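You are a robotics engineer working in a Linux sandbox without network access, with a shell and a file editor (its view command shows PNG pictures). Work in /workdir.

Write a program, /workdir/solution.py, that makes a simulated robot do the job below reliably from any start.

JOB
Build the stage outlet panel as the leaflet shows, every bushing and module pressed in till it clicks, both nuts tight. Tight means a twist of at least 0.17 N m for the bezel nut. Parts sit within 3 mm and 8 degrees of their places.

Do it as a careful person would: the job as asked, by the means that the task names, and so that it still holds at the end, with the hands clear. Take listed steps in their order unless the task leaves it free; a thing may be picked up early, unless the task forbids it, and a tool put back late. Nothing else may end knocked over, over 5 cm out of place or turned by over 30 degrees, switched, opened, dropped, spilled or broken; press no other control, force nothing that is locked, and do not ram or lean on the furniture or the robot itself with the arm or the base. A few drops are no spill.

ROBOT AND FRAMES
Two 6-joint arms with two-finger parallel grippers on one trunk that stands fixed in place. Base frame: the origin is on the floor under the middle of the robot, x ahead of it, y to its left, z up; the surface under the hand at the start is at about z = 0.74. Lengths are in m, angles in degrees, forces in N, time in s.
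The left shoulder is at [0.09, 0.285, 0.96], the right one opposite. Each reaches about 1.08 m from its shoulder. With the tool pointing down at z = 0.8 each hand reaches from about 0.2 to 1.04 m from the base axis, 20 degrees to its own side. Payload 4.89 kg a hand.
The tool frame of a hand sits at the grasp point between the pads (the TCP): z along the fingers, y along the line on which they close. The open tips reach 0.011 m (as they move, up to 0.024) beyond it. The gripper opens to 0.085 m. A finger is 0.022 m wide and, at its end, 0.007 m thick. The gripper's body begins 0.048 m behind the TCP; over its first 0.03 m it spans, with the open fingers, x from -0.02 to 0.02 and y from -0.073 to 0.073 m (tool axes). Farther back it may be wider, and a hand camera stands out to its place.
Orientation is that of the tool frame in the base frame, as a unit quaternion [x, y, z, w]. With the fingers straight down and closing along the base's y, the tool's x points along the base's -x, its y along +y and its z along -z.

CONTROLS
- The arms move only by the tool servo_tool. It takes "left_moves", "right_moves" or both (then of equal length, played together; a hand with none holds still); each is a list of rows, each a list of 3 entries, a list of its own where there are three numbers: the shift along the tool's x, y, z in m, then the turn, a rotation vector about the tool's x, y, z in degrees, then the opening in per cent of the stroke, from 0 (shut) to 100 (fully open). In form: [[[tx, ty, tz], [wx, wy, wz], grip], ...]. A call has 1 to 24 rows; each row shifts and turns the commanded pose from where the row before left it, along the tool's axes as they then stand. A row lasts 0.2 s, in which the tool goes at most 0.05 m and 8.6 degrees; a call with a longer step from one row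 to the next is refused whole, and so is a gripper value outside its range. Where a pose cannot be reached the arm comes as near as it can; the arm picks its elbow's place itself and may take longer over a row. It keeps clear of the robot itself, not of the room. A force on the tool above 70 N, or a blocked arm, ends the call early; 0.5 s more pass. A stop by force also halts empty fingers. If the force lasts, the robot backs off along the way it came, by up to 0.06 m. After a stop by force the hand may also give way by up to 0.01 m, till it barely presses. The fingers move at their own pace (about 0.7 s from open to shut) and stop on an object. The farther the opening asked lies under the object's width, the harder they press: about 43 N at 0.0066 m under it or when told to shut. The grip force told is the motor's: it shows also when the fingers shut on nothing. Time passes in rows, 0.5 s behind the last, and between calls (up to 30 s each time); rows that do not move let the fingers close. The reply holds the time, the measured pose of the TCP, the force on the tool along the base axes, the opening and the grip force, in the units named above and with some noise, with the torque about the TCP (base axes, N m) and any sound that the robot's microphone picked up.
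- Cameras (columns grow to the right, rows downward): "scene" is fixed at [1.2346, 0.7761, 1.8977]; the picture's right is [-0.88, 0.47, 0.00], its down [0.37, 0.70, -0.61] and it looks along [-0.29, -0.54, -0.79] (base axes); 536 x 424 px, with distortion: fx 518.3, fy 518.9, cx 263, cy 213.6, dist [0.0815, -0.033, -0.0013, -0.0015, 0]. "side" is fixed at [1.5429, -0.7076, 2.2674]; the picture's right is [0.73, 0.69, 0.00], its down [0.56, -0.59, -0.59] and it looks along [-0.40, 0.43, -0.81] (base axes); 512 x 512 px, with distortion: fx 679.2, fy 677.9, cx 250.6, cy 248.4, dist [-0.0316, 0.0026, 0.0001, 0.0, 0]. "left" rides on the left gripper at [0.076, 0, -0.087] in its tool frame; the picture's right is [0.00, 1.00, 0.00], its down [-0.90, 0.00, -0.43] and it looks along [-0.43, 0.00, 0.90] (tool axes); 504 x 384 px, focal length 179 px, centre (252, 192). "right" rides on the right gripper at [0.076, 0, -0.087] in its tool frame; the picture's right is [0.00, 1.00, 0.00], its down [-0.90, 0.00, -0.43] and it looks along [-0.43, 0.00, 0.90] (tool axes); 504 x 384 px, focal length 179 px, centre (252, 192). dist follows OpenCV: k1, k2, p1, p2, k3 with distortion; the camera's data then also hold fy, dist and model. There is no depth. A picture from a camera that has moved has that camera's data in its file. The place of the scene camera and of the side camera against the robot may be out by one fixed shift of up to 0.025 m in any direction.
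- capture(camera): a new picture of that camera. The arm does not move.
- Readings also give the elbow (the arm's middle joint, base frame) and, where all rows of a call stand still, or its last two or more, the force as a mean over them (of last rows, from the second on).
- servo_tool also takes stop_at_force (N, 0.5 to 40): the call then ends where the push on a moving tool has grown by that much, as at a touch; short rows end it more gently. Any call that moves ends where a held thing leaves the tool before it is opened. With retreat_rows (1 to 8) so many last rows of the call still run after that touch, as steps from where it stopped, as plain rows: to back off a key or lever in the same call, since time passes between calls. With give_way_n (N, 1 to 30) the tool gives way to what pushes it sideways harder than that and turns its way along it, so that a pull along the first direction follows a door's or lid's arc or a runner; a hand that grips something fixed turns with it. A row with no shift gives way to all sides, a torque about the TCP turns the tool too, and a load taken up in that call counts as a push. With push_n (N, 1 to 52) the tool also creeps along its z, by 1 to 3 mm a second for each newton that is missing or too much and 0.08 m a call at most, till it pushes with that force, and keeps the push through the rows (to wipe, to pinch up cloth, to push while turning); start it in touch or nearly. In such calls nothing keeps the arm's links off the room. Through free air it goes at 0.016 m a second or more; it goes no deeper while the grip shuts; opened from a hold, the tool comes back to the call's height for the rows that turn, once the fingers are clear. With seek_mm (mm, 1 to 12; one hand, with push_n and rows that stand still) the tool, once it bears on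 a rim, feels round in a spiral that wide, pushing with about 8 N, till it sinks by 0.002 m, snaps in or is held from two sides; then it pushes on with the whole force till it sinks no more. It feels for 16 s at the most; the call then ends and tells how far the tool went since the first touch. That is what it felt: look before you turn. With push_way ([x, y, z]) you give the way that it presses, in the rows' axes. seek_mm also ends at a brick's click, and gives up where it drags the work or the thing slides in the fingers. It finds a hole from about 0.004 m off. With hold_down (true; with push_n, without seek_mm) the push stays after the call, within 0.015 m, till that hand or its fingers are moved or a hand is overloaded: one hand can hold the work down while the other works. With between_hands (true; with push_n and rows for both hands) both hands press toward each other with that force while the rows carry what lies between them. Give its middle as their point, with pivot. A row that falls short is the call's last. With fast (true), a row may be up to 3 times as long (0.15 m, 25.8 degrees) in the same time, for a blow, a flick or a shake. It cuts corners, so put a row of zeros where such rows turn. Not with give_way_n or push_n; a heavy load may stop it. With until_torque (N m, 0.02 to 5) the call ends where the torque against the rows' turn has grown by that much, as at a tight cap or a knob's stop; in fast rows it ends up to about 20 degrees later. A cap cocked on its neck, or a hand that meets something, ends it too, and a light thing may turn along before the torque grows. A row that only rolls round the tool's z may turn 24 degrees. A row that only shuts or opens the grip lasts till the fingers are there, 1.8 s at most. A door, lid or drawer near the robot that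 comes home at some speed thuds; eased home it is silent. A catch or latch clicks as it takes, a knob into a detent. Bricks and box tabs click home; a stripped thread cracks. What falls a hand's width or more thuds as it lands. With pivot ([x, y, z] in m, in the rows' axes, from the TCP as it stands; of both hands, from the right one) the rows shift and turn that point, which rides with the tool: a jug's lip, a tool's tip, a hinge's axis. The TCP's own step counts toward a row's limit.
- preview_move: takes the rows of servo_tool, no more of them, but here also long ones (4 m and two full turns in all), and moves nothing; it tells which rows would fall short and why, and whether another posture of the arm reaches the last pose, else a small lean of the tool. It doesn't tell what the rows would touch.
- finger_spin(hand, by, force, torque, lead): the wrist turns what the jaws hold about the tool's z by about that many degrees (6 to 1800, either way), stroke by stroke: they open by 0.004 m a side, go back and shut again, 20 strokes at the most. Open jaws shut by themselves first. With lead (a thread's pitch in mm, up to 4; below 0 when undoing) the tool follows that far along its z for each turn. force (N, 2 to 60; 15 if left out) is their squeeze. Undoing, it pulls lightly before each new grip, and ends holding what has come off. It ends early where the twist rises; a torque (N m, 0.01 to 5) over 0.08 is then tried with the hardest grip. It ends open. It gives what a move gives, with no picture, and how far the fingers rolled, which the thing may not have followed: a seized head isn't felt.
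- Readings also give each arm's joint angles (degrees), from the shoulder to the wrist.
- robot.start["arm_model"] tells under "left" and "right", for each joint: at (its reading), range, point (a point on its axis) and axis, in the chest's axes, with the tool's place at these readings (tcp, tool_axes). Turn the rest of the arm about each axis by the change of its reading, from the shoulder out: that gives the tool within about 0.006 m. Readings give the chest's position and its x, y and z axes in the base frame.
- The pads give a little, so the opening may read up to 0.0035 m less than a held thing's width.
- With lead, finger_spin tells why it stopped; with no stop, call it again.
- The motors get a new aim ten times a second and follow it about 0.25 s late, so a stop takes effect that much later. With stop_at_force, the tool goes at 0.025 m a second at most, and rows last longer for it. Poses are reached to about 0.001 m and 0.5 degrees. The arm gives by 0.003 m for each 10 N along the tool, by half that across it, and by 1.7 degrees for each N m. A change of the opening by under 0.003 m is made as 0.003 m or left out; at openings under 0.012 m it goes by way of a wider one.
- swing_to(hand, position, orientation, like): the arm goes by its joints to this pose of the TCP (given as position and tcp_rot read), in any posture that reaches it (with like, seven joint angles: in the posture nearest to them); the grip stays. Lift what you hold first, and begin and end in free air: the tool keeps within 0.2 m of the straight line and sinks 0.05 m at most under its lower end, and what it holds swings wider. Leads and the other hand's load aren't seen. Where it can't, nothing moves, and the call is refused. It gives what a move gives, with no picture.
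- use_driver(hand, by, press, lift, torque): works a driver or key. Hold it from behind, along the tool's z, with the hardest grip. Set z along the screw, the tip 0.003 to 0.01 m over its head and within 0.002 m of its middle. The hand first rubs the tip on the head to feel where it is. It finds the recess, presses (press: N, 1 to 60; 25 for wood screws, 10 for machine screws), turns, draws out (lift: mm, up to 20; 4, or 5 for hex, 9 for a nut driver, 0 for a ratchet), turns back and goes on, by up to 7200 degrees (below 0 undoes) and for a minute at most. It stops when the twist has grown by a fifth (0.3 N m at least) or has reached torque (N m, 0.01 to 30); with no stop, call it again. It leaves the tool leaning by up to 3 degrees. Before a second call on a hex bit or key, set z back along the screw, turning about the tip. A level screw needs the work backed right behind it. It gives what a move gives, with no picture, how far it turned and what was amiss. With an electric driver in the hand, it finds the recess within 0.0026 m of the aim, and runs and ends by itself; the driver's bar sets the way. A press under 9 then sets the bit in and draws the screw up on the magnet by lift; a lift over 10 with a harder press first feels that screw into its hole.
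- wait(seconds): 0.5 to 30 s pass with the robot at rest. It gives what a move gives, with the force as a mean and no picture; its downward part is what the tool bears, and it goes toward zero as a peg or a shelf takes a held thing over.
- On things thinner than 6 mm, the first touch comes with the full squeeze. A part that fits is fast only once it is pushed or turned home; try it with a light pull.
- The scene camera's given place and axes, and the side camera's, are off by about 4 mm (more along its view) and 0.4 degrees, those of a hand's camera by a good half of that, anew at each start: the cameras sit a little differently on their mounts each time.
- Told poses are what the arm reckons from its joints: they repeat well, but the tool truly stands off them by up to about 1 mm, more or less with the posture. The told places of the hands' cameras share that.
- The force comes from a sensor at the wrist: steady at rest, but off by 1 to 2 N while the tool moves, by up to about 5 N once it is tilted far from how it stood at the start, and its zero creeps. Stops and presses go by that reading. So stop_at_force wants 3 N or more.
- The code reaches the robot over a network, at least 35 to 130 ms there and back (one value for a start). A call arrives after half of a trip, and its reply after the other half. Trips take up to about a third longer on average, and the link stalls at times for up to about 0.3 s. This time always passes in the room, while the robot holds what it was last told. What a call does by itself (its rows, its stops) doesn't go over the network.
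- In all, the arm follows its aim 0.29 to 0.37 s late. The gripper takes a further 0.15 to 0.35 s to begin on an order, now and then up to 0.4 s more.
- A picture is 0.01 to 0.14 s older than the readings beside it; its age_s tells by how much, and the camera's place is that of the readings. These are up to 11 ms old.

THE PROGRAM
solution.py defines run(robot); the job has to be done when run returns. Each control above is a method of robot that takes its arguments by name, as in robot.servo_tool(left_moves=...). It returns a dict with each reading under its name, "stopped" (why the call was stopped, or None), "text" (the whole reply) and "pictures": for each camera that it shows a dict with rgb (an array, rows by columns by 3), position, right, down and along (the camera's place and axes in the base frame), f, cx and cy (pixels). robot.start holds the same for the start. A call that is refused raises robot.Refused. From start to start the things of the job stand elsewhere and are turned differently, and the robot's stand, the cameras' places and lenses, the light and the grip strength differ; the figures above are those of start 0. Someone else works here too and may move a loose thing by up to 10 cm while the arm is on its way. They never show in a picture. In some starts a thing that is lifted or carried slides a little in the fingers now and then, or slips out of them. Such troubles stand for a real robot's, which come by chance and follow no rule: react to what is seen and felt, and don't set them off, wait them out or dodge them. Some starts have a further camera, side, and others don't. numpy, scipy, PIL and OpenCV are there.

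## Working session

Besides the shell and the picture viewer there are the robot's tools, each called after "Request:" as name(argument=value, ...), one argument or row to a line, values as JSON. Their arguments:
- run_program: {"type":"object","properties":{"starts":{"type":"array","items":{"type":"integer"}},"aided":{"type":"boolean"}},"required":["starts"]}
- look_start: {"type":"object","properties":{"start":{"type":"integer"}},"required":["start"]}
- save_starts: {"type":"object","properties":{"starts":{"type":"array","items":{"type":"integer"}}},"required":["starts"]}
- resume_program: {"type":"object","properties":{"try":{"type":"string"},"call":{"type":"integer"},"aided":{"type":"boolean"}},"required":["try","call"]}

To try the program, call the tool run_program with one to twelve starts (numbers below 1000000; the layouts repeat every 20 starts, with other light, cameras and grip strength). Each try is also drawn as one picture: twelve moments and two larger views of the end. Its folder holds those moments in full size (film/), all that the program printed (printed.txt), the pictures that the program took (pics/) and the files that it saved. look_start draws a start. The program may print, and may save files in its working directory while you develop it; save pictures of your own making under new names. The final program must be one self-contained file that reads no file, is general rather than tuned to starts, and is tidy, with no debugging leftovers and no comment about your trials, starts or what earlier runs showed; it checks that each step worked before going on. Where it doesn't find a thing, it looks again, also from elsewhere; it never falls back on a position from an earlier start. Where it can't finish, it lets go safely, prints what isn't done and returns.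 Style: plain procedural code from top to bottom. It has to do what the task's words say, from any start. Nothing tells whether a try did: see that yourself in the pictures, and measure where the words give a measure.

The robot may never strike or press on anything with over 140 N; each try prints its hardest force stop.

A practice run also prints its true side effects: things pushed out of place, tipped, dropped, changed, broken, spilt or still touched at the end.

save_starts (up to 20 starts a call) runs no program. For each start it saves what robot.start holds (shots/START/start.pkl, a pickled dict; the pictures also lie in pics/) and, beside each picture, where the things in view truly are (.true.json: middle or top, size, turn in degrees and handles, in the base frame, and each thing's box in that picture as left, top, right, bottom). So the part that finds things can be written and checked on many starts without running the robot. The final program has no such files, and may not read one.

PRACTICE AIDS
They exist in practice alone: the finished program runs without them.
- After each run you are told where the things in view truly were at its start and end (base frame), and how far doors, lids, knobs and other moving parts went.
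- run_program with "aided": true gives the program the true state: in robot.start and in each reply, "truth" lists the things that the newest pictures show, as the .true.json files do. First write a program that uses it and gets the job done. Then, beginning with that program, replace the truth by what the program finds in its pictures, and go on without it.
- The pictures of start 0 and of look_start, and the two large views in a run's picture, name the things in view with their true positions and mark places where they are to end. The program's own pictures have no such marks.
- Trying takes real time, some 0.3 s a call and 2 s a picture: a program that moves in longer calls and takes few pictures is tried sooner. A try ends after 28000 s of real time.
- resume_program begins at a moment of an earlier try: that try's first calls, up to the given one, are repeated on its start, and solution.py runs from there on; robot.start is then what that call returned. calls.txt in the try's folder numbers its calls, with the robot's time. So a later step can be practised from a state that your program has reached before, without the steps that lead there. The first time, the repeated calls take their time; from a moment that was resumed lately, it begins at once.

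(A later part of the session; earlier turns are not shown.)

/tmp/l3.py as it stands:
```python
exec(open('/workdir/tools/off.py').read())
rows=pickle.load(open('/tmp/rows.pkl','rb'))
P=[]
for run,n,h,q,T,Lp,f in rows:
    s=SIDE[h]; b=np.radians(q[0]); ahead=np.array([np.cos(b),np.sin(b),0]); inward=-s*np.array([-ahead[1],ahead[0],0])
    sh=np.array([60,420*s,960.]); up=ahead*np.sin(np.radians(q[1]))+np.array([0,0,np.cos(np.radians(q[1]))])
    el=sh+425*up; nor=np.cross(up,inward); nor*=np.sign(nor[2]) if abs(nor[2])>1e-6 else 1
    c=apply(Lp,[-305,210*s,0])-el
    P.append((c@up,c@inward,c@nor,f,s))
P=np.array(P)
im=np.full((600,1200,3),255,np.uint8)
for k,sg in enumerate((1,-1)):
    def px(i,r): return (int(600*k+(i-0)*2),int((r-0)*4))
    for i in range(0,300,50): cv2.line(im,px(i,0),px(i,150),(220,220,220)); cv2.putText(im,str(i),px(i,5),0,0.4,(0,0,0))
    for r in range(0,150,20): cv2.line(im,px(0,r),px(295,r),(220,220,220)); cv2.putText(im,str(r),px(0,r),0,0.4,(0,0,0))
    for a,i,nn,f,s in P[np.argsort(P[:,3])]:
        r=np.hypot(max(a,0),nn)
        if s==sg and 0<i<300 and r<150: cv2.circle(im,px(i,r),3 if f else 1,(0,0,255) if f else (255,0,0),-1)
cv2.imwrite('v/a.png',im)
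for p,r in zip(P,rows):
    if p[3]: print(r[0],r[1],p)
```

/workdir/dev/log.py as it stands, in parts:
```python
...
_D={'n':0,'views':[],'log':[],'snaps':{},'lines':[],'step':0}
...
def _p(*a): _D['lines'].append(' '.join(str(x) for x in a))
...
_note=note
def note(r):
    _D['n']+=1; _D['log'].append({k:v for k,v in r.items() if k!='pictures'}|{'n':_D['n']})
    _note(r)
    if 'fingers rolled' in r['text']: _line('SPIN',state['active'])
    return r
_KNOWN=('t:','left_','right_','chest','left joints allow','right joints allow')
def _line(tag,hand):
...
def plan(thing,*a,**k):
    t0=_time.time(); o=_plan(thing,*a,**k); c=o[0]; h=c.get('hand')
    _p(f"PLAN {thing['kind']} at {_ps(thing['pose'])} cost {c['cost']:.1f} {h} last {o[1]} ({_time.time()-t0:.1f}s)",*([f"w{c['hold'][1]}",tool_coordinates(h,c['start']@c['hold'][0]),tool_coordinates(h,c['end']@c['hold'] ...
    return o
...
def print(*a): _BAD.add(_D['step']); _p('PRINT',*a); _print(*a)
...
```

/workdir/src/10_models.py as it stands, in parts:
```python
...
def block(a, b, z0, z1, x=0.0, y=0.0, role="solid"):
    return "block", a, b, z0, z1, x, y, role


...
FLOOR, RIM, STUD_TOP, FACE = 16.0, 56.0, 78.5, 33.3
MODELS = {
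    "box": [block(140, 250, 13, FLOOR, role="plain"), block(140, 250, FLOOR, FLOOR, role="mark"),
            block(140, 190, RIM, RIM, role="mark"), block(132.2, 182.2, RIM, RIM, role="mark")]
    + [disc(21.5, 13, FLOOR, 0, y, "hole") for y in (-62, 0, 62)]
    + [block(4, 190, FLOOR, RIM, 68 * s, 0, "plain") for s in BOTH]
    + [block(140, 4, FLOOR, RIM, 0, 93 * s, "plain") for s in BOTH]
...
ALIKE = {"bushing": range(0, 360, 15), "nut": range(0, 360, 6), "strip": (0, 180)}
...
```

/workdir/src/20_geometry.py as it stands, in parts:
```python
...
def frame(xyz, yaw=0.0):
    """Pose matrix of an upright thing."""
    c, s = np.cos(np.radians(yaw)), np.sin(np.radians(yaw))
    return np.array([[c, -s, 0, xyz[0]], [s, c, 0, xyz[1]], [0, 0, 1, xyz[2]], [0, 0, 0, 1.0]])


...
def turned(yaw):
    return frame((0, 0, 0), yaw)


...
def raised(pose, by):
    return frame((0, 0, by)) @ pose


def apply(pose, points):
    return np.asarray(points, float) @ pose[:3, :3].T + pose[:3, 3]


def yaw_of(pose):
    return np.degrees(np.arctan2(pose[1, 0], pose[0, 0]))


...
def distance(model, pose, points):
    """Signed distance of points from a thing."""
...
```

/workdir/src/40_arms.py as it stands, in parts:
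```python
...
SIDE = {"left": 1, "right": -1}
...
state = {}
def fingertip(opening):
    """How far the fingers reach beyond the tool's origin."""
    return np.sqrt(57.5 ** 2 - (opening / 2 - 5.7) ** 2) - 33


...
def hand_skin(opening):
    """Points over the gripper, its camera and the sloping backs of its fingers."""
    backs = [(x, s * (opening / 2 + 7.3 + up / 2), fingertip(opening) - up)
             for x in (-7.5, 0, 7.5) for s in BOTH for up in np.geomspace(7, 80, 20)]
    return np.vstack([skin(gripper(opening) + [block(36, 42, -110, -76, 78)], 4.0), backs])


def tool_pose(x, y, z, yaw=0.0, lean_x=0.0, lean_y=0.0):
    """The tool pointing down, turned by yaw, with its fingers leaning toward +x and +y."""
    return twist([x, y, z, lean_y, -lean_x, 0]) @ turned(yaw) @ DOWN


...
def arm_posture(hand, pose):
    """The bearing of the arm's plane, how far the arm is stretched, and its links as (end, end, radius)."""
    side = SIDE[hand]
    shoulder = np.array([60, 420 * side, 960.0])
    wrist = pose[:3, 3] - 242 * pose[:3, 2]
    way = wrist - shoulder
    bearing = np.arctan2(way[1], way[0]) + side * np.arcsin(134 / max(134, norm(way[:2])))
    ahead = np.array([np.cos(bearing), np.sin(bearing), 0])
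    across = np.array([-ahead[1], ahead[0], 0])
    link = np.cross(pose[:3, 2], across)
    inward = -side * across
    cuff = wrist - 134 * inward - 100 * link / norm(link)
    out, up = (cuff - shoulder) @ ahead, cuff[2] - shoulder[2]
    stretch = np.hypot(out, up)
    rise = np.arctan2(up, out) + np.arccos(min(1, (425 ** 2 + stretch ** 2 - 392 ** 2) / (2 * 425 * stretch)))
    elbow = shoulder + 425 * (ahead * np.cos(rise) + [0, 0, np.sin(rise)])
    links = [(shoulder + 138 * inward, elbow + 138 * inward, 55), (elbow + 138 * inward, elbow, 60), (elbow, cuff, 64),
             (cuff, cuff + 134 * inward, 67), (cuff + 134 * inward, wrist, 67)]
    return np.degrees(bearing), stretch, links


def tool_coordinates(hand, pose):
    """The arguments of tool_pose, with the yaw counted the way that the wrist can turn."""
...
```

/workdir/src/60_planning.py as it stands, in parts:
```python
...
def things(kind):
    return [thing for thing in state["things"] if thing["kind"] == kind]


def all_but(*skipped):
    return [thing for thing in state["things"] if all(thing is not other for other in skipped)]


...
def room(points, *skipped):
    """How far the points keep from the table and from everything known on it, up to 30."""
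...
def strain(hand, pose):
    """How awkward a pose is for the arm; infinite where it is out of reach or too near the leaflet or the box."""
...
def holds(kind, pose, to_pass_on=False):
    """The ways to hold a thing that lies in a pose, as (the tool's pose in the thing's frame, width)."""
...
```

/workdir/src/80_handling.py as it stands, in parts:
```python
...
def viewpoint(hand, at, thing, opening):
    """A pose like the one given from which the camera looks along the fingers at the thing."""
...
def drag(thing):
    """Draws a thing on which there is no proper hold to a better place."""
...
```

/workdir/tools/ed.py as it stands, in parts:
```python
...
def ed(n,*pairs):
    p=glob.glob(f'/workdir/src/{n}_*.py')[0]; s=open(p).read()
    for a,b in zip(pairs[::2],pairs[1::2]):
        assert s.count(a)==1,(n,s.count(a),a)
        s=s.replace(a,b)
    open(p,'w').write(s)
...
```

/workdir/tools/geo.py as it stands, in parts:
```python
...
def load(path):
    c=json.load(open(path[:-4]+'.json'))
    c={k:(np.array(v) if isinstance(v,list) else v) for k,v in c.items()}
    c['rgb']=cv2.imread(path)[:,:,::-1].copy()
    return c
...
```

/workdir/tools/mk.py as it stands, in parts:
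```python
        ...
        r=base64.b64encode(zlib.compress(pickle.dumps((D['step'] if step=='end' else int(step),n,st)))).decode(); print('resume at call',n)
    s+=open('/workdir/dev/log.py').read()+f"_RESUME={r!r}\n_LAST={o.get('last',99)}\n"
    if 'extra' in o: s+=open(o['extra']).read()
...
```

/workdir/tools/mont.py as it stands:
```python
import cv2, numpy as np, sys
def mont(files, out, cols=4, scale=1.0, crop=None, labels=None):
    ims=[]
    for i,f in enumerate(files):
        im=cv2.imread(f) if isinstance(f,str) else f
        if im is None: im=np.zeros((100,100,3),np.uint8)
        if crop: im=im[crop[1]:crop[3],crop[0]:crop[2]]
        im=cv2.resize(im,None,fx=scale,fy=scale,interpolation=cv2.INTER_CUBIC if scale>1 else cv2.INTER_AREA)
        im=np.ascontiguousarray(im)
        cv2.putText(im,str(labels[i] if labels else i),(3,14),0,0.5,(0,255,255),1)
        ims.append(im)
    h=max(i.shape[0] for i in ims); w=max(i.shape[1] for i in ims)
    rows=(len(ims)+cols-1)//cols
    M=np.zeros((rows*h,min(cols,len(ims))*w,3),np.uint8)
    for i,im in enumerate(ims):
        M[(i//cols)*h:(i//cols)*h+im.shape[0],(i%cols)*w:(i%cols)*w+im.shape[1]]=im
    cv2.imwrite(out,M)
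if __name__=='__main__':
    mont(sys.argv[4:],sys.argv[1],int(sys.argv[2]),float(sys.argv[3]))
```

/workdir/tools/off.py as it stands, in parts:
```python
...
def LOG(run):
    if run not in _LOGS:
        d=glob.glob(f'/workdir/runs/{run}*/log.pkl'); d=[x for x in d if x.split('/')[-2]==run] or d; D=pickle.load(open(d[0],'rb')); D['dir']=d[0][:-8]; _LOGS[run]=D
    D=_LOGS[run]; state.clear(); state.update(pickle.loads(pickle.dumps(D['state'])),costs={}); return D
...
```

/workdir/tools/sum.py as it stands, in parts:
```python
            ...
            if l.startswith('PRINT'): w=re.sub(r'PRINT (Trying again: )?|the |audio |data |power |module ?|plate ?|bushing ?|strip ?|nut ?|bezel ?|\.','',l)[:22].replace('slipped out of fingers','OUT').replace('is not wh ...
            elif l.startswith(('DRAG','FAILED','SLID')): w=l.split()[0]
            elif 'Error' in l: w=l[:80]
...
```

View /workdir/v/a.png

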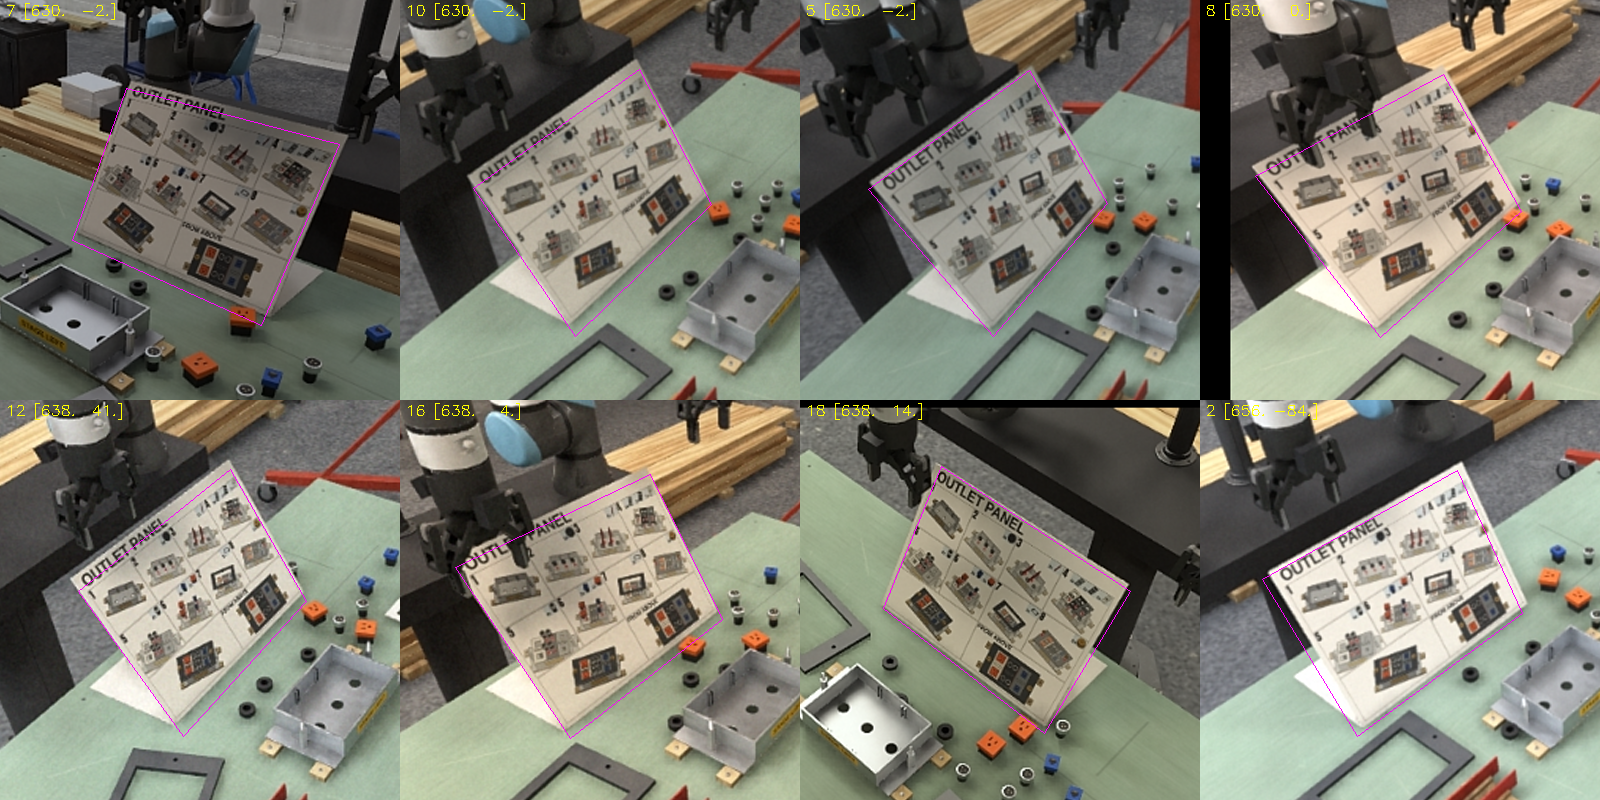

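```bash
cd /workdir && cat > /tmp/l6.py <<'E'
exec(open('/workdir/tools/off.py').read())
for run,n in (('020_start12',880),('020_start16',132),('022_start18',684),('017_start7',193),('024_start22',585),('032_start47',475),('028_start39',365),('028_start39',366)):
    D=LOG(run); r=[r for r in D['log'] if r['n']==n][0]
    print('##',run,n); print('\n'.join(l for l in r['text'].split('\n') if not any(w in l for w in ('ft_force','torque','opening','grip_force','chest'))))
    for h in SIDE:
        if h+'_position' in r and r[h+'_joint angles'][1]>70:
            T=frame(np.array(r[h+'_position'])*1000); T[:3,:3]=Rotation.from_quat(r[h+'_tcp_rot']).as_matrix()
            b,st,links=arm_posture(h,T); print(h,b,st,links[1][1],strain(h,T))
E
python3 /tmp/l6.py | cut -c1-220; python3 - <<'E'
import pickle,glob
s=pickle.load(open(sorted(glob.glob('/workdir/shots/*/start.pkl'))[0],'rb'))
print(s['arm_model']['left']['point'])
E
```

```text
## 020_start12 880
t: 2298.4
left_position: [1.0495, 0.362, 0.8168]
left_tcp_rot: [0.897, -0.326, 0.245, 0.168]
left_mean force: [0.52, -2.4, 2.48]
left_joint angles: [-11.9, 78.8, 0.0, 19.1, 113.2, 58.7, 132.5]
left_elbow: [0.469, 0.499, 1.0429]
right_position: [0.7, -0.4503, 1.0604]
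right_tcp_rot: [0.002, 1.0, 0.001, 0.002]
right_mean force: [-0.28, -0.1, -0.16]
right_joint angles: [-14.9, 19.0, 0.0, 79.8, 99.0, 89.8, -14.6]
right_elbow: [0.1949, -0.4491, 1.362]
left joints allow a turn about the tool's z of: [300.0, -40.0]
left 11.83509834613486 805.4262180019102 [ 467.82  505.46 1043.67] 2.6913804678763267
## 020_start16 132
t: 352.0
left_position: [1.0818, 0.2588, 0.7986]
left_tcp_rot: [0.856, -0.308, 0.401, 0.108]
left_mean force: [-0.03, -1.8, 1.56]
left_joint angles: [-5.1, 81.2, 0.0, 28.8, 151.4, 61.0, 146.4]
left_elbow: [0.479, 0.45, 1.025]
right_position: [0.7002, -0.4503, 1.0595]
right_tcp_rot: [0.001, 1.0, -0.001, 0.0]
right_mean force: [0.54, 0.12, -0.19]
right_joint angles: [-14.7, 19.1, 0.0, 79.6, 98.8, 90.1, -14.6]
right_elbow: [0.1969, -0.449, 1.3608]
left joints allow a turn about the tool's z of: [320.0, -30.0]
left 5.102961142296277 791.3746254433767 [ 478.34  457.36 1025.  ] 3.3241635097965996
## 022_start18 684
t: 1564.3
left_position: [0.9423, 0.2666, 0.777]
left_tcp_rot: [-0.576, 0.647, -0.335, -0.369]
left_mean force: [0.95, 1.15, 1.55]
left_joint angles: [-12.0, 82.8, 0.0, 17.2, 72.0, 34.7, 56.6]
left_elbow: [0.4741, 0.5011, 1.0131]
right_position: [0.7012, -0.4483, 1.0625]
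right_tcp_rot: [-0.003, 1.0, -0.003, -0.003]
right_mean force: [-1.42, -0.41, -0.8]
right_joint angles: [-14.4, 19.4, 0.0, 78.9, 98.0, 90.4, -14.7]
right_elbow: [0.1983, -0.448, 1.361]
left joints allow a turn about the tool's z of: [230.0, -110.0]
left 11.960643652068681 808.047482040015 [ 472.55  507.39 1012.78] inf
## 017_start7 193
t: 372.9
left_position: [1.0564, 0.1356, 0.8417]
left_tcp_rot: [0.113, 0.936, -0.039, 0.331]
left_joint angles: [7.6, 77.1, 0.0, 25.9, 141.8, 86.3, -4.9]
left_elbow: [0.47, 0.358, 1.0549]
right_position: [0.6998, -0.45, 1.0595]
right_tcp_rot: [-0.001, 1.0, 0.0, 0.001]
right_joint angles: [-14.7, 19.1, 0.0, 79.7, 98.9, 90.0, -14.8]
right_elbow: [0.1972, -0.4491, 1.3611]
left joints allow a turn about the tool's z of: [170.0, -180.0]
the left upper arm leant on something, up to 78 N
hardest press of base, trunk or arm so far: 78 N
stops so far: 1
stopped in row 2 (left hand): the arm was blocked (upper arm on something outside); the commanded pose is now the measured one
left -7.61400893297232 796.1184345348855 [ 470.48  365.13 1055.49] inf
## 024_start22 585
t: 1231.4
left_position: [0.6989, 0.4489, 1.0591]
left_tcp_rot: [0.0, 1.0, 0.0, 0.0]
left_mean force: [0.85, 1.14, 0.83]
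left_joint angles: [-14.7, 19.0, 0.0, 79.9, 98.8, 90.0, -14.7]
left_elbow: [0.196, 0.4481, 1.362]
right_position: [1.0698, -0.3124, 0.7828]
right_tcp_rot: [0.793, 0.404, 0.407, -0.207]
right_mean force: [0.46, -2.67, -5.49]
right_joint angles: [-11.9, 86.0, 0.0, 21.0, 136.6, 42.2, 127.5]
right_elbow: [0.4761, -0.4999, 0.9888]
right joints allow a turn about the tool's z of: [40.0, -300.0]
the right upper arm leant on something, up to 20 N
right -11.891334861782493 803.2105856642094 [ 474.86 -507.36  989.67] 5.169343435929027
## 032_start47 475
t: 1054.2
left_position: [1.037, 0.1702, 0.7628]
left_tcp_rot: [0.875, -0.237, 0.407, 0.11]
left_joint angles: [1.6, 78.0, 0.0, 43.0, 167.2, 68.4, 160.5]
left_elbow: [0.4747, 0.4019, 1.0488]
right_position: [0.7011, -0.4504, 1.0604]
right_tcp_rot: [-0.002, 1.0, 0.0, 0.001]
right_joint angles: [-14.8, 19.1, 0.0, 79.6, 98.8, 90.0, -15.0]
right_elbow: [0.1961, -0.4489, 1.362]
left joints allow a turn about the tool's z of: [330.0, -10.0]
the left upper arm leant on something, up to 68 N
hardest press of base, trunk or arm so far: 64 N
left -1.5726619379493219 760.3916441329756 [ 475.58  408.59 1048.26] 6.920313353858251
## 028_start39 365
t: 702.2
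left_position: [0.7006, 0.45, 1.0612]
left_tcp_rot: [0.002, 1.0, 0.001, 0.0]
left_joint angles: [-14.7, 19.2, 0.0, 79.4, 98.6, 90.1, -14.9]
left_elbow: [0.197, 0.4488, 1.3611]
right_position: [0.8779, -0.1869, 0.7653]
right_tcp_rot: [-0.073, 0.989, -0.009, -0.131]
right_joint angles: [6.9, 77.9, 0.0, 15.7, 78.4, 90.3, -1.5]
right_elbow: [0.4719, -0.3629, 1.049]
right joints allow a turn about the tool's z of: [170.0, -170.0]
the right upper arm leant on something, up to 33 N
hardest press of base, trunk or arm so far: 34 N
right 6.933473813529899 809.0835022762353 [ 472.25 -369.87 1050.33] inf
## 028_start39 366
t: 703.5
left_position: [0.7006, 0.45, 1.0612]
left_tcp_rot: [0.002, 1.0, 0.001, 0.0]
left_joint angles: [-14.7, 19.2, 0.0, 79.4, 98.5, 90.1, -14.9]
left_elbow: [0.197, 0.4488, 1.3611]
right_position: [0.8778, -0.1869, 0.7637]
right_tcp_rot: [-0.073, 0.989, -0.009, -0.131]
right_joint angles: [6.9, 77.9, 0.0, 15.8, 78.6, 90.3, -1.5]
right_elbow: [0.4719, -0.3629, 1.049]
right joints allow a turn about the tool's z of: [170.0, -170.0]
hardest press of base, trunk or arm so far: 34 N
stopped in row 4 (right hand): the force on the tool changed by as much as was asked; the commanded pose now lies on the row's line, as far along as the tool got
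right 6.934239829438678 808.8593970147815 [ 472.26 -369.86 1050.29] inf
[[0.06, 0.42, 0.0], [0.0897, 0.2852, 0.0], [0.0897, 0.2852, 0.0], [0.1492, 0.4325, 0.4154], [0.5316, 0.5168, 0.398], [0.5589, 0.3928, 0.398], [0.6567, 0.4142, 0.2981]]
```

```bash
cd /workdir && sed -i 's/b=np.radians(q\[0\])/b=np.radians(-s*q[0])/' /tmp/l3.py && python3 /tmp/l3.py | grep ' 1. *\]'
```

```text
017_start7 191 [ 15.14 154.15 -64.67  13.     1.  ]
017_start7 192 [ 16.13 154.92 -55.37  45.     1.  ]
017_start7 193 [ 16.69 154.92 -50.75  78.     1.  ]
018_start10 161 [ -0.79 193.59 -65.11  11.     1.  ]
018_start10 162 [ -0.47 192.84 -65.2   13.     1.  ]
018_start10 163 [ -1.42 192.84 -71.12  11.     1.  ]
021_start5 209 [   2.1   153.38 -125.4    13.      1.  ]
022_start5 221 [   2.4   159.54 -116.37    8.      1.  ]
024_start28 192 [ -1.99 188.71 -67.86   7.     1.  ]
024_start30 231 [-10.3  194.68 -64.01   5.     1.  ]
024_start30 232 [-10.42 194.68 -64.74   6.     1.  ]
032_start47 475 [  1.23 202.2  -40.36  68.     1.  ]
```

View /workdir/v/a.png

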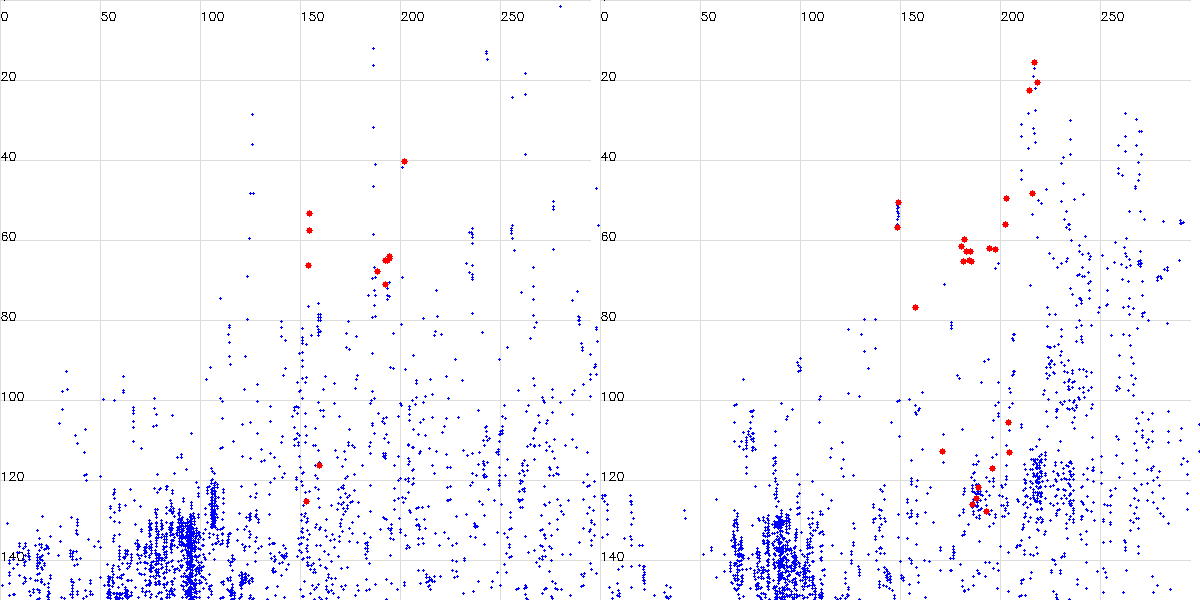

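```bash
cd /workdir && cp -r src src_v8 && cat tools/ed.py && python3 - <<'E'
exec(open('/workdir/tools/ed.py').read())
ed(40,'''    links = [(shoulder + 138 * inward, elbow + 138 * inward, 55), (elbow + 138 * inward, elbow, 60), (elbow, cuff, 64),
             (cuff, cuff + 134 * inward, 67), (cuff + 134 * inward, wrist, 67)]
    return np.degrees(bearing), stretch, links
''','''    links = [(shoulder + 138 * inward, elbow + 138 * inward, 55), (elbow, cuff, 64), (cuff, cuff + 134 * inward, 67),
             (cuff + 134 * inward, wrist, 67)]
    # The elbow's housing is a drum that juts out inward.
    staves = [elbow + 38 * (ahead * np.cos(angle) - [0, 0, np.sin(angle)]) for angle in np.linspace(0, np.pi, 7)]
    return np.degrees(bearing), stretch, links + [(stave, stave + 185 * inward, 30) for stave in staves]
''')
E
cat > /tmp/l7.py <<'E'
exec(open('/workdir/tools/off.py').read())
rows=pickle.load(open('/tmp/rows.pkl','rb'))
G=[]
for run,n,h,q,T,Lp,f in rows:
    if q[1]<62: continue
    b,st,links=arm_posture(h,T)
    pts=np.linspace([l[0] for l in links],[l[1] for l in links],20).reshape(-1,3)
    g=(distance(MODELS['leaflet'],Lp,pts).reshape(20,-1)-[l[2] for l in links]).min()
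    if g<12 or f: G.append((run,n,round(g),f))
print('leant',[(g[2],g[3]) for g in G if g[3]])
from collections import defaultdict
d=defaultdict(list)
for g in G:
    if not g[3]: d[g[0]].append(g[2])
print({k:(min(v),len(v)) for k,v in d.items()})
E
python3 /tmp/l7.py; grep -B3 -A1 '#209 ' runs/021_start5/log.txt | cut -c1-200; grep -B2 -A2 '#20[78] \|#210 ' runs/021_start5/log.txt | cut -c1-200
```

```text
import glob
def ed(n,*pairs):
    p=glob.glob(f'/workdir/src/{n}_*.py')[0]; s=open(p).read()
    for a,b in zip(pairs[::2],pairs[1::2]):
        assert s.count(a)==1,(n,s.count(a),a)
        s=s.replace(a,b)
    open(p,'w').write(s)
def cut(n,start,end,new):
    p=glob.glob(f'/workdir/src/{n}_*.py')[0]; s=open(p).read(); i=s.index(start); j=s.index(end,i)
    open(p,'w').write(s[:i]+new+s[j:])
leant [(-1, 13), (-8, 45), (-14, 78), (1, 11), (1, 13), (6, 11), (0, 25), (53, 15), (-1, 27), (63, 7), (10, 17), (48, 16), (-8, 49), (-3, 41), (57, 38), (-3, 21), (5, 19), (58, 13), (3, 19), (49, 8), (0, 29), (59, 18), (-1, 22), (8, 20), (3, 7), (0, 5), (0, 6), (0, 21), (0, 14), (44, 13), (-3, 29), (51, 12), (-7, 34), (-16, 33), (0, 26), (61, 17), (-1, 23), (6, 14), (-12, 68)]
{'017_start7': (-32, 15), '018_start10': (9, 1), '020_start12': (10, 1), '021_start0': (7, 7), '021_start2': (6, 2), '021_start4': (6, 2), '021_start6': (11, 1), '022_start4': (12, 1), '022_start5': (6, 1), '024_start20': (8, 1), '024_start22': (8, 3), '024_start23': (3, 1), '024_start24': (8, 2), '024_start26': (11, 1), '024_start28': (4, 2), '024_start30': (0, 6), '028_start39': (-17, 10), '029_start40': (3, 2), '029_start41': (10, 1), '029_start42': (2, 8), '029_start43': (2, 1), '030_start40': (11, 1), '031_start45': (12, 2), '032_start47': (-11, 6)}
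  #205 t407.4 pick l [953.6 403.9 774.2  25.1   6.9   3.2] e[ 0.5 -0.7 -0.5] F[-0.1 -0.1  1.8] T[-0.01, 0.05, -0.01] op 50.0/0.0 
  #206 t409.2 pick l [953.6 403.9 774.2  24.6   7.    3. ] e[ 0.5 -0.7 -0.5] F[-0.3 -0.3  3.1] T[-0.03, 0.24, 0.0] op 40.0/31.3 
  #207 t410.8 pick l [953.7 404.1 784.8  24.6   7.    3. ] e[ 0.6 -0.5  0.1] F[ 0.1 -0.5 -0.3] T[0.06, 0.05, -0.02] op 40.0/31.3  TRUE-est [-0.7 -0.5  0.7] yaw 25.0 tilt 0
    fit/check_hold audio plate [208] [954.7 404.6 749.8] y24.7 t0.1 d[ 0.1  0.1 -0.   0.  -0.1 -0.2] q0.84 TRUE-est [-0.7 -0.6  0.7] yaw 25.0 tilt 0
  #210 t422.3 travel l [865.2  -1.2 840.    0.1   7.6   0. ] e[ 1.1 -0.9 -0.5] F[ 0.5 -0.5  0.5] T[0.09, 0.15, 0.0] op 40.0/31.3  TRUE-est [-0.3  0.2  0.5] yaw 0.0 tilt 0
    fit/check_hold audio plate [211] [866.4  -1.1 805. ] y0.2 t0.1 d[ 0.1  0.   0.  -0.1 -0.1  0. ] q0.80 TRUE-est [-0.4  0.1  0.5] yaw 0.0 tilt 0
    fit/insert box [211] [865.2  -0.5 739.5] y0.1 t0.0 d[-0.  -0.2 -0.   0.   0.  -0. ] q0.94
```

```bash
cd /workdir && sed -i 's/stave + 185 \* inward/stave + 192 * inward/' src/40_arms.py && python3 - <<'E'
p='/workdir/dev/log.py'; s=open(p).read()
s=s.replace("    _note(r)\n","    _note(r)\n    if 'leant on' in r['text']: _BAD.add(_D['step']); _p('LEANT',_D['n'],[l for l in r['text'].split('\\n') if 'leant' in l][0])\n")
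open(p,'w').write(s)
p='/workdir/tools/sum.py'; s=open(p).read()
s=s.replace("('DRAG','FAILED','SLID')","('DRAG','FAILED','SLID','LEANT')")
open(p,'w').write(s)
E
cat > /tmp/l8.py <<'E'
exec(open('/workdir/tools/off.py').read())
best={}
for d in sorted(glob.glob('runs/*/log.pkl')):
    run=d.split('/')[1]
    if 20<=int(run[:3])<=31:
        if '=== step 0' in open(d[:-3]+'txt').read(3000): best[int(run.split('start')[1])%20]=run
places={'bushing':(0,0,8),'strip':(0,31,16),'data plate':(0,62,50),'audio plate':(0,0,50),'power plate':(0,-62,50),'audio module':(36,14,38),'data module':(36,62,38),'power module':(36,-62,38),'bezel':(0,0,60),'nut':(0,-110,76)}
for k in sorted(best)[int(sys.argv[1])::2]:
    D=LOG(best[k]); state.update(pickle.loads(D['snaps'][1][1])); out=[]
    for kind in ['bushing','strip','data plate','audio plate','power plate','audio module','data module','power module','bezel','nut']:
        for t in things(kind):
            if 'module' in kind or kind=='bushing':
                if t['pose'][0,3]<900: continue
            c,last=plan(t,things('box')[0]['pose']@frame(places[kind]))
            if c['cost']>7 or not last:
                s=f"{kind}{t['pose'][:2,3].round()} {c['cost']:.1f}{'' if last else ' via'}"
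                if c['cost']<np.inf:
                    v=viewpoint(c['hand'],c['start']@c['hold'][0],t,40); s+=f" v{strain(c['hand'],v):.0f}"
                out.append(s)
        state['things']=all_but(*things(kind))
    print(k,best[k],'; '.join(out),flush=True)
E
(python3 /tmp/l8.py 0 > /tmp/o0 & python3 /tmp/l8.py 1 > /tmp/o1; wait); sort -n /tmp/o0 /tmp/o1
```

```text
0 030_start40 nut[1055. -343.] 5.1 via v3; nut[1000. -276.] 3.4 via v5
1 030_start41 nut[1000. -288.] 3.1 via v5; nut[1079. -351.] 6.0 via v2
2 030_start42 nut[1008. -399.] 3.6 via v7; nut[1078. -299.] inf
3 030_start43 nut[ 999. -341.] 3.2 via v4; nut[ 973. -257.] 4.1 via v4
4 031_start44 nut[1044. -295.] 5.3 via v5; nut[ 982. -285.] 2.7 via v5
5 031_start45 nut[ 987. -427.] 2.1 via v3
6 031_start46 nut[ 999. -409.] 2.5 via v3
7 031_start47 data plate[1013.  133.] 7.0 v4; nut[ 979. -336.] 2.3 via v7; nut[1043. -406.] 4.1 via v3
8 024_start28 data plate[1005.  109.] inf; nut[1022. -298.] 4.7 via v4
9 024_start29 nut[1039. -346.] 4.4 via v4
10 024_start30 data plate[1009.  118.] inf; nut[ 976. -337.] 2.1 via v4; nut[1063. -281.] 7.2 via v5
11 024_start31 nut[1013. -293.] 4.2 via v5
12 025_start32 nut[ 973. -282.] 3.7 via v4
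13 027_start33 nut[ 984. -339.] 2.3 via v6
14 027_start34 nut[1004. -288.] 3.7 via v4
15 027_start35 nut[1042. -373.] 5.6 via v4
16 027_start36 nut[1008. -400.] 3.0 via v3
17 027_start37 nut[1010. -320.] 3.1 via v2
18 027_start38 nut[1023. -347.] 3.6 via v3; nut[1000. -300.] 3.1 via v5
19 027_start39 nut[ 987. -421.] 2.1 via v3; nut[ 989. -366.] 2.3 via v5
```

```bash
cd /workdir && cat > /tmp/l9.py <<'E'
exec(open('/workdir/tools/off.py').read())
def why(h,T):
    b,st,links=arm_posture(h,T)
    pts=np.linspace([l[0] for l in links],[l[1] for l in links],20).reshape(-1,3)
    g=[(distance(m,things(k)[0]['pose'],pts).reshape(20,-1)-[l[2] for l in links]).min(0) for k,m in (('leaflet',MODELS['leaflet']),('box',[block(140,220,0,RIM)]))]
    return st,g[0].min(),g[0].argmin(),g[1].min(),abs(tool_coordinates(h,T)[3]-b)
for run,step,kind,x in (('024_start28',6,'data plate',1005),('024_start30',6,'data plate',1009),('030_start42',18,'nut',1078)):
    D=LOG(run); state.update(pickle.loads(D['snaps'][step][1])); t=min(things(kind),key=lambda t:abs(t['pose'][0,3]-x))
    print(run,t['pose'][:3,3],yaw_of(t['pose']),things('leaflet')[0]['pose'][:3,3]); o=[]
    for g,w in holds(kind,t['pose']):
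        for turn in ALIKE.get(kind,[0]):
            at=t['pose']@turned(turn)@g
            for h in SIDE:
                y=why(h,at); y2=why(h,raised(at,93))
                if y[0]<815 and y[4]<165: o.append((-min(y[1],y2[1]),h,w,tool_coordinates(h,at),np.array(y),np.array(y2[:2]),at))
    for a in sorted(o,key=lambda a:a[0])[:7]: print('  ',*a[1:-1],round(room(apply(raised(a[-1],3),hand_skin(a[2]+5)),t),1))
E
python3 /tmp/l9.py
```

```text
024_start28 [1004.73  108.7   739.35] 34.83813587807412 [628.   0. 745.]
   left 7.5 [998.21 118.07 776.82 124.84  22.14 -31.8 ] [770.84   2.39   7.   119.08 127.76] [771.79  51.15] 14.5
   left 7.5 [998.21 118.07 776.82 -55.16  22.14 -31.8 ] [770.84   2.39   7.   119.08  52.24] [771.79  51.15] 14.5
   left 7.5 [996.56 120.44 775.67 124.84  26.56 -38.17] [758.45   0.1    7.   115.5  126.31] [755.48  55.58] 14.5
   left 7.5 [996.56 120.44 775.67 -55.16  26.56 -38.17] [758.45   0.1    7.   115.5   53.69] [755.48  55.58] 14.5
   left 7.5 [993.73 124.5  772.05 124.84  35.42 -50.89] [754.84  -4.81   7.   122.14 123.86] [742.39  31.15] 14.5
   left 7.5 [993.73 124.5  772.05 -55.16  35.42 -50.89] [754.84  -4.81   7.   122.14  56.14] [742.39  31.15] -13.4
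   left 60 [ 955.03   74.1   763.4  -145.16   25.44   17.71] [791.71  -6.66   6.    75.55 126.01] [794.53  31.69] -1.9
024_start30 [1009.42  117.97  739.48] 36.10275224399714 [627.94   3.49 745.  ]
   left 7.5 [998.08 133.53 772.18 -53.9   36.53 -50.09] [755.31   0.08   8.   128.45  55.32] [742.79  31.73] -13.4
   left 7.5 [998.08 133.53 772.18 126.1   36.53 -50.09] [755.31   0.08   8.   128.45 124.68] [742.79  31.73] 14.5
   left 7.5 [1000.99  129.53  775.8   126.1    27.4   -37.57] [758.98  -0.99   7.   121.08 127.1 ] [755.94  52.63] 14.5
   left 7.5 [1000.99  129.53  775.8   -53.9    27.4   -37.57] [758.98  -0.99   7.   121.08  52.9 ] [755.94  52.63] 14.5
   left 7.5 [1002.7   127.19  776.95  126.1    22.83  -31.31] [771.46  -2.26   7.   124.04 128.54] [772.36  47.48] 14.5
   left 7.5 [1002.7   127.19  776.95  -53.9    22.83  -31.31] [771.46  -2.26   7.   124.04  51.46] [772.36  47.48] 14.5
   left 7.5 [999.44 131.66 774.2  -53.9   31.97 -43.83] [753.12  -3.6    7.   122.09  54.2 ] [745.55  46.58] 4.2Traceback (most recent call last):
  File "/tmp/l9.py", line 8, in <module>
    D=LOG(run); state.update(pickle.loads(D['snaps'][step][1])); t=min(things(kind),key=lambda t:abs(t['pose'][0,3]-x))
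                                          ~~~~~~~~~~^^^^^^
KeyError: 18
```

```bash
cd /workdir && cat > /tmp/l10.py <<'E'
exec(open('/tmp/l9.py').read().split('for run,')[0])
def pull(h,at,op,sh): print('  pull',h,tool_coordinates(h,at),op,sh,np.array(why(h,at)),np.array(why(h,frame(sh)@at))); t['pose']=frame(sh)@t['pose']
for run,step,kind,x in (('024_start28',6,'data plate',1005),('024_start30',6,'data plate',1009),('024_start22',18,'nut',1078),('024_start22',19,'nut',1078)):
    D=LOG(run); state.update(pickle.loads(D['snaps'][step][1])); t=min(things(kind),key=lambda t:abs(t['pose'][0,3]-x))
    print(run,t['pose'][:3,3],yaw_of(t['pose']),[(o['kind'],o['pose'][:2,3].round(),round(yaw_of(o['pose']))) for o in all_but(t) if norm((o['pose']-t['pose'])[:2,3])<200]); t0=time.time()
    drag(t); print(time.time()-t0); c,l=plan(t,things('box')[0]['pose']@frame((0,62,50) if kind!='nut' else (0,-110,76))); print('   then',c['cost'],l)
E
python3 /tmp/l10.py
```

```text
024_start28 [1004.73  108.7   739.35] 34.83813587807412 [('box', array([866.,   0.]), 0), ('strip', array([865.,  31.]), 0), ('strip', array([866., -31.]), 0), ('bushing', array([865.,  62.]), -90), ('bushing', array([865.,   0.]), 45), ('audio module', array([872., 196.]), 0)]Traceback (most recent call last):
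  File "/tmp/l10.py", line 6, in <module>
    drag(t); print(time.time()-t0); c,l=plan(t,things('box')[0]['pose']@frame((0,62,50) if kind!='nut' else (0,-110,76))); print('   then',c['cost'],l)
    ~~~~^^^
  File "/workdir/src/80_handling.py", line 209, in drag
    raise RuntimeError("there is no hold on the " + kind)
RuntimeError: there is no hold on the data plate
```

```bash
cd /workdir && cat > /tmp/l11.py <<'E'
exec(open('/tmp/l9.py').read().split('for run,')[0])
for run,step,kind,x,pts in (('024_start28',6,'data plate',1005,[(0,0,14),(0,15,14),(55,0,10),(-55,0,10),(-60,25,10),(60,25,10),(0,28,10),(30,28,10)]),('024_start30',6,'data plate',1009,[(0,0,14),(0,15,14),(0,28,10)]),('024_start22',19,'nut',1078,[(0,0,5),(0,0,15)])):
    D=LOG(run); state.update(pickle.loads(D['snaps'][step][1])); t=min(things(kind),key=lambda t:abs(t['pose'][0,3]-x)); h='right' if kind=='nut' else 'left'
    print(run,t['pose'][:3,3])
    for p in pts:
        point=apply(t['pose'],p); o=[]
        for yaw,pitch in product(range(0,360,10),range(0,65,5)):
            at=frame(point,yaw)@tool_pose(0,0,0,0,pitch)@frame((-5*np.sign(pitch),0,-fingertip(20)-6*np.tan(np.radians(pitch))))
            y=why(h,at)
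            if y[0]<806: o.append((-y[1],yaw,pitch,round(y[0]),round(y[3])))
        print('  ',p,point,[ (round(-a[0]),*a[1:]) for a in sorted(o)[:5]])
E
python3 /tmp/l11.py
```

```text
024_start28 [1004.73  108.7   739.35]
   (0, 0, 14) [1004.73  108.7   753.35] [(35, 340, 40, 738, 62), (34, 340, 45, 728, 52), (34, 350, 40, 741, 51), (33, 330, 40, 740, 77), (33, 350, 45, 731, 39)]
   (0, 15, 14) [996.16 121.01 753.35] [(48, 340, 40, 726, 70), (46, 350, 40, 729, 59), (45, 340, 45, 715, 62), (45, 340, 35, 739, 81), (45, 330, 40, 729, 86)]
   (55, 0, 10) [1049.87  140.12  749.35] [(18, 300, 60, 795, 166), (11, 300, 55, 796, 160), (6, 310, 60, 777, 143), (4, 300, 50, 799, 155), (0, 310, 55, 777, 137)]
   (-55, 0, 10) [959.59  77.28 749.35] [(67, 340, 40, 707, 64), (67, 340, 35, 720, 73), (66, 330, 40, 707, 70), (66, 330, 35, 720, 78), (64, 340, 45, 696, 57)]
   (-60, 25, 10) [941.2   94.94 749.35] [(88, 330, 35, 697, 92), (86, 340, 30, 711, 94), (86, 340, 35, 696, 86), (86, 330, 40, 684, 87), (85, 330, 30, 712, 99)]
   (60, 25, 10) [1039.69  163.49  749.35] [(34, 290, 60, 804, 205), (28, 290, 55, 805, 199), (27, 300, 60, 781, 187), (20, 300, 55, 782, 180), (17, 310, 60, 762, 164)]
   (0, 28, 10) [988.73 131.68 749.35] [(55, 340, 40, 716, 76), (54, 350, 40, 718, 63), (54, 340, 35, 729, 84), (53, 350, 35, 731, 74), (52, 330, 40, 719, 91)]
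   (30, 28, 10) [1013.36  148.82  749.35] [(34, 340, 40, 735, 80), (34, 350, 40, 737, 64), (33, 340, 45, 724, 73), (32, 350, 45, 726, 53), (31, 330, 40, 738, 100)]
024_start30 [1009.42  117.97  739.48]
   (0, 0, 14) [1009.42  117.97  753.48] [(31, 340, 40, 740, 66), (30, 340, 45, 729, 56), (29, 350, 40, 742, 54), (29, 330, 40, 742, 82), (28, 350, 45, 732, 41)]
   (0, 15, 14) [1000.58  130.09  753.48] [(44, 340, 40, 728, 75), (42, 350, 40, 730, 61), (42, 330, 40, 730, 91), (42, 340, 45, 717, 67), (41, 340, 35, 741, 85)]
   (0, 28, 10) [992.92 140.59 749.48] [(51, 340, 40, 718, 80), (50, 350, 40, 720, 66), (50, 340, 35, 731, 89), (49, 330, 40, 720, 97), (49, 350, 35, 732, 77)]
024_start22 [1078.59 -298.64  739.16]
   (0, 0, 5) [1078.59 -298.64  744.16] [(7, 50, 60, 791, 287), (0, 50, 55, 791, 279), (-5, 40, 60, 773, 261), (-7, 50, 50, 795, 272), (-10, 10, 45, 760, 163)]
   (0, 0, 15) [1078.59 -298.64  754.16] [(5, 50, 60, 789, 288), (0, 50, 55, 790, 281), (-3, 10, 45, 759, 167), (-5, 0, 45, 761, 139), (-6, 20, 45, 762, 195)]
```

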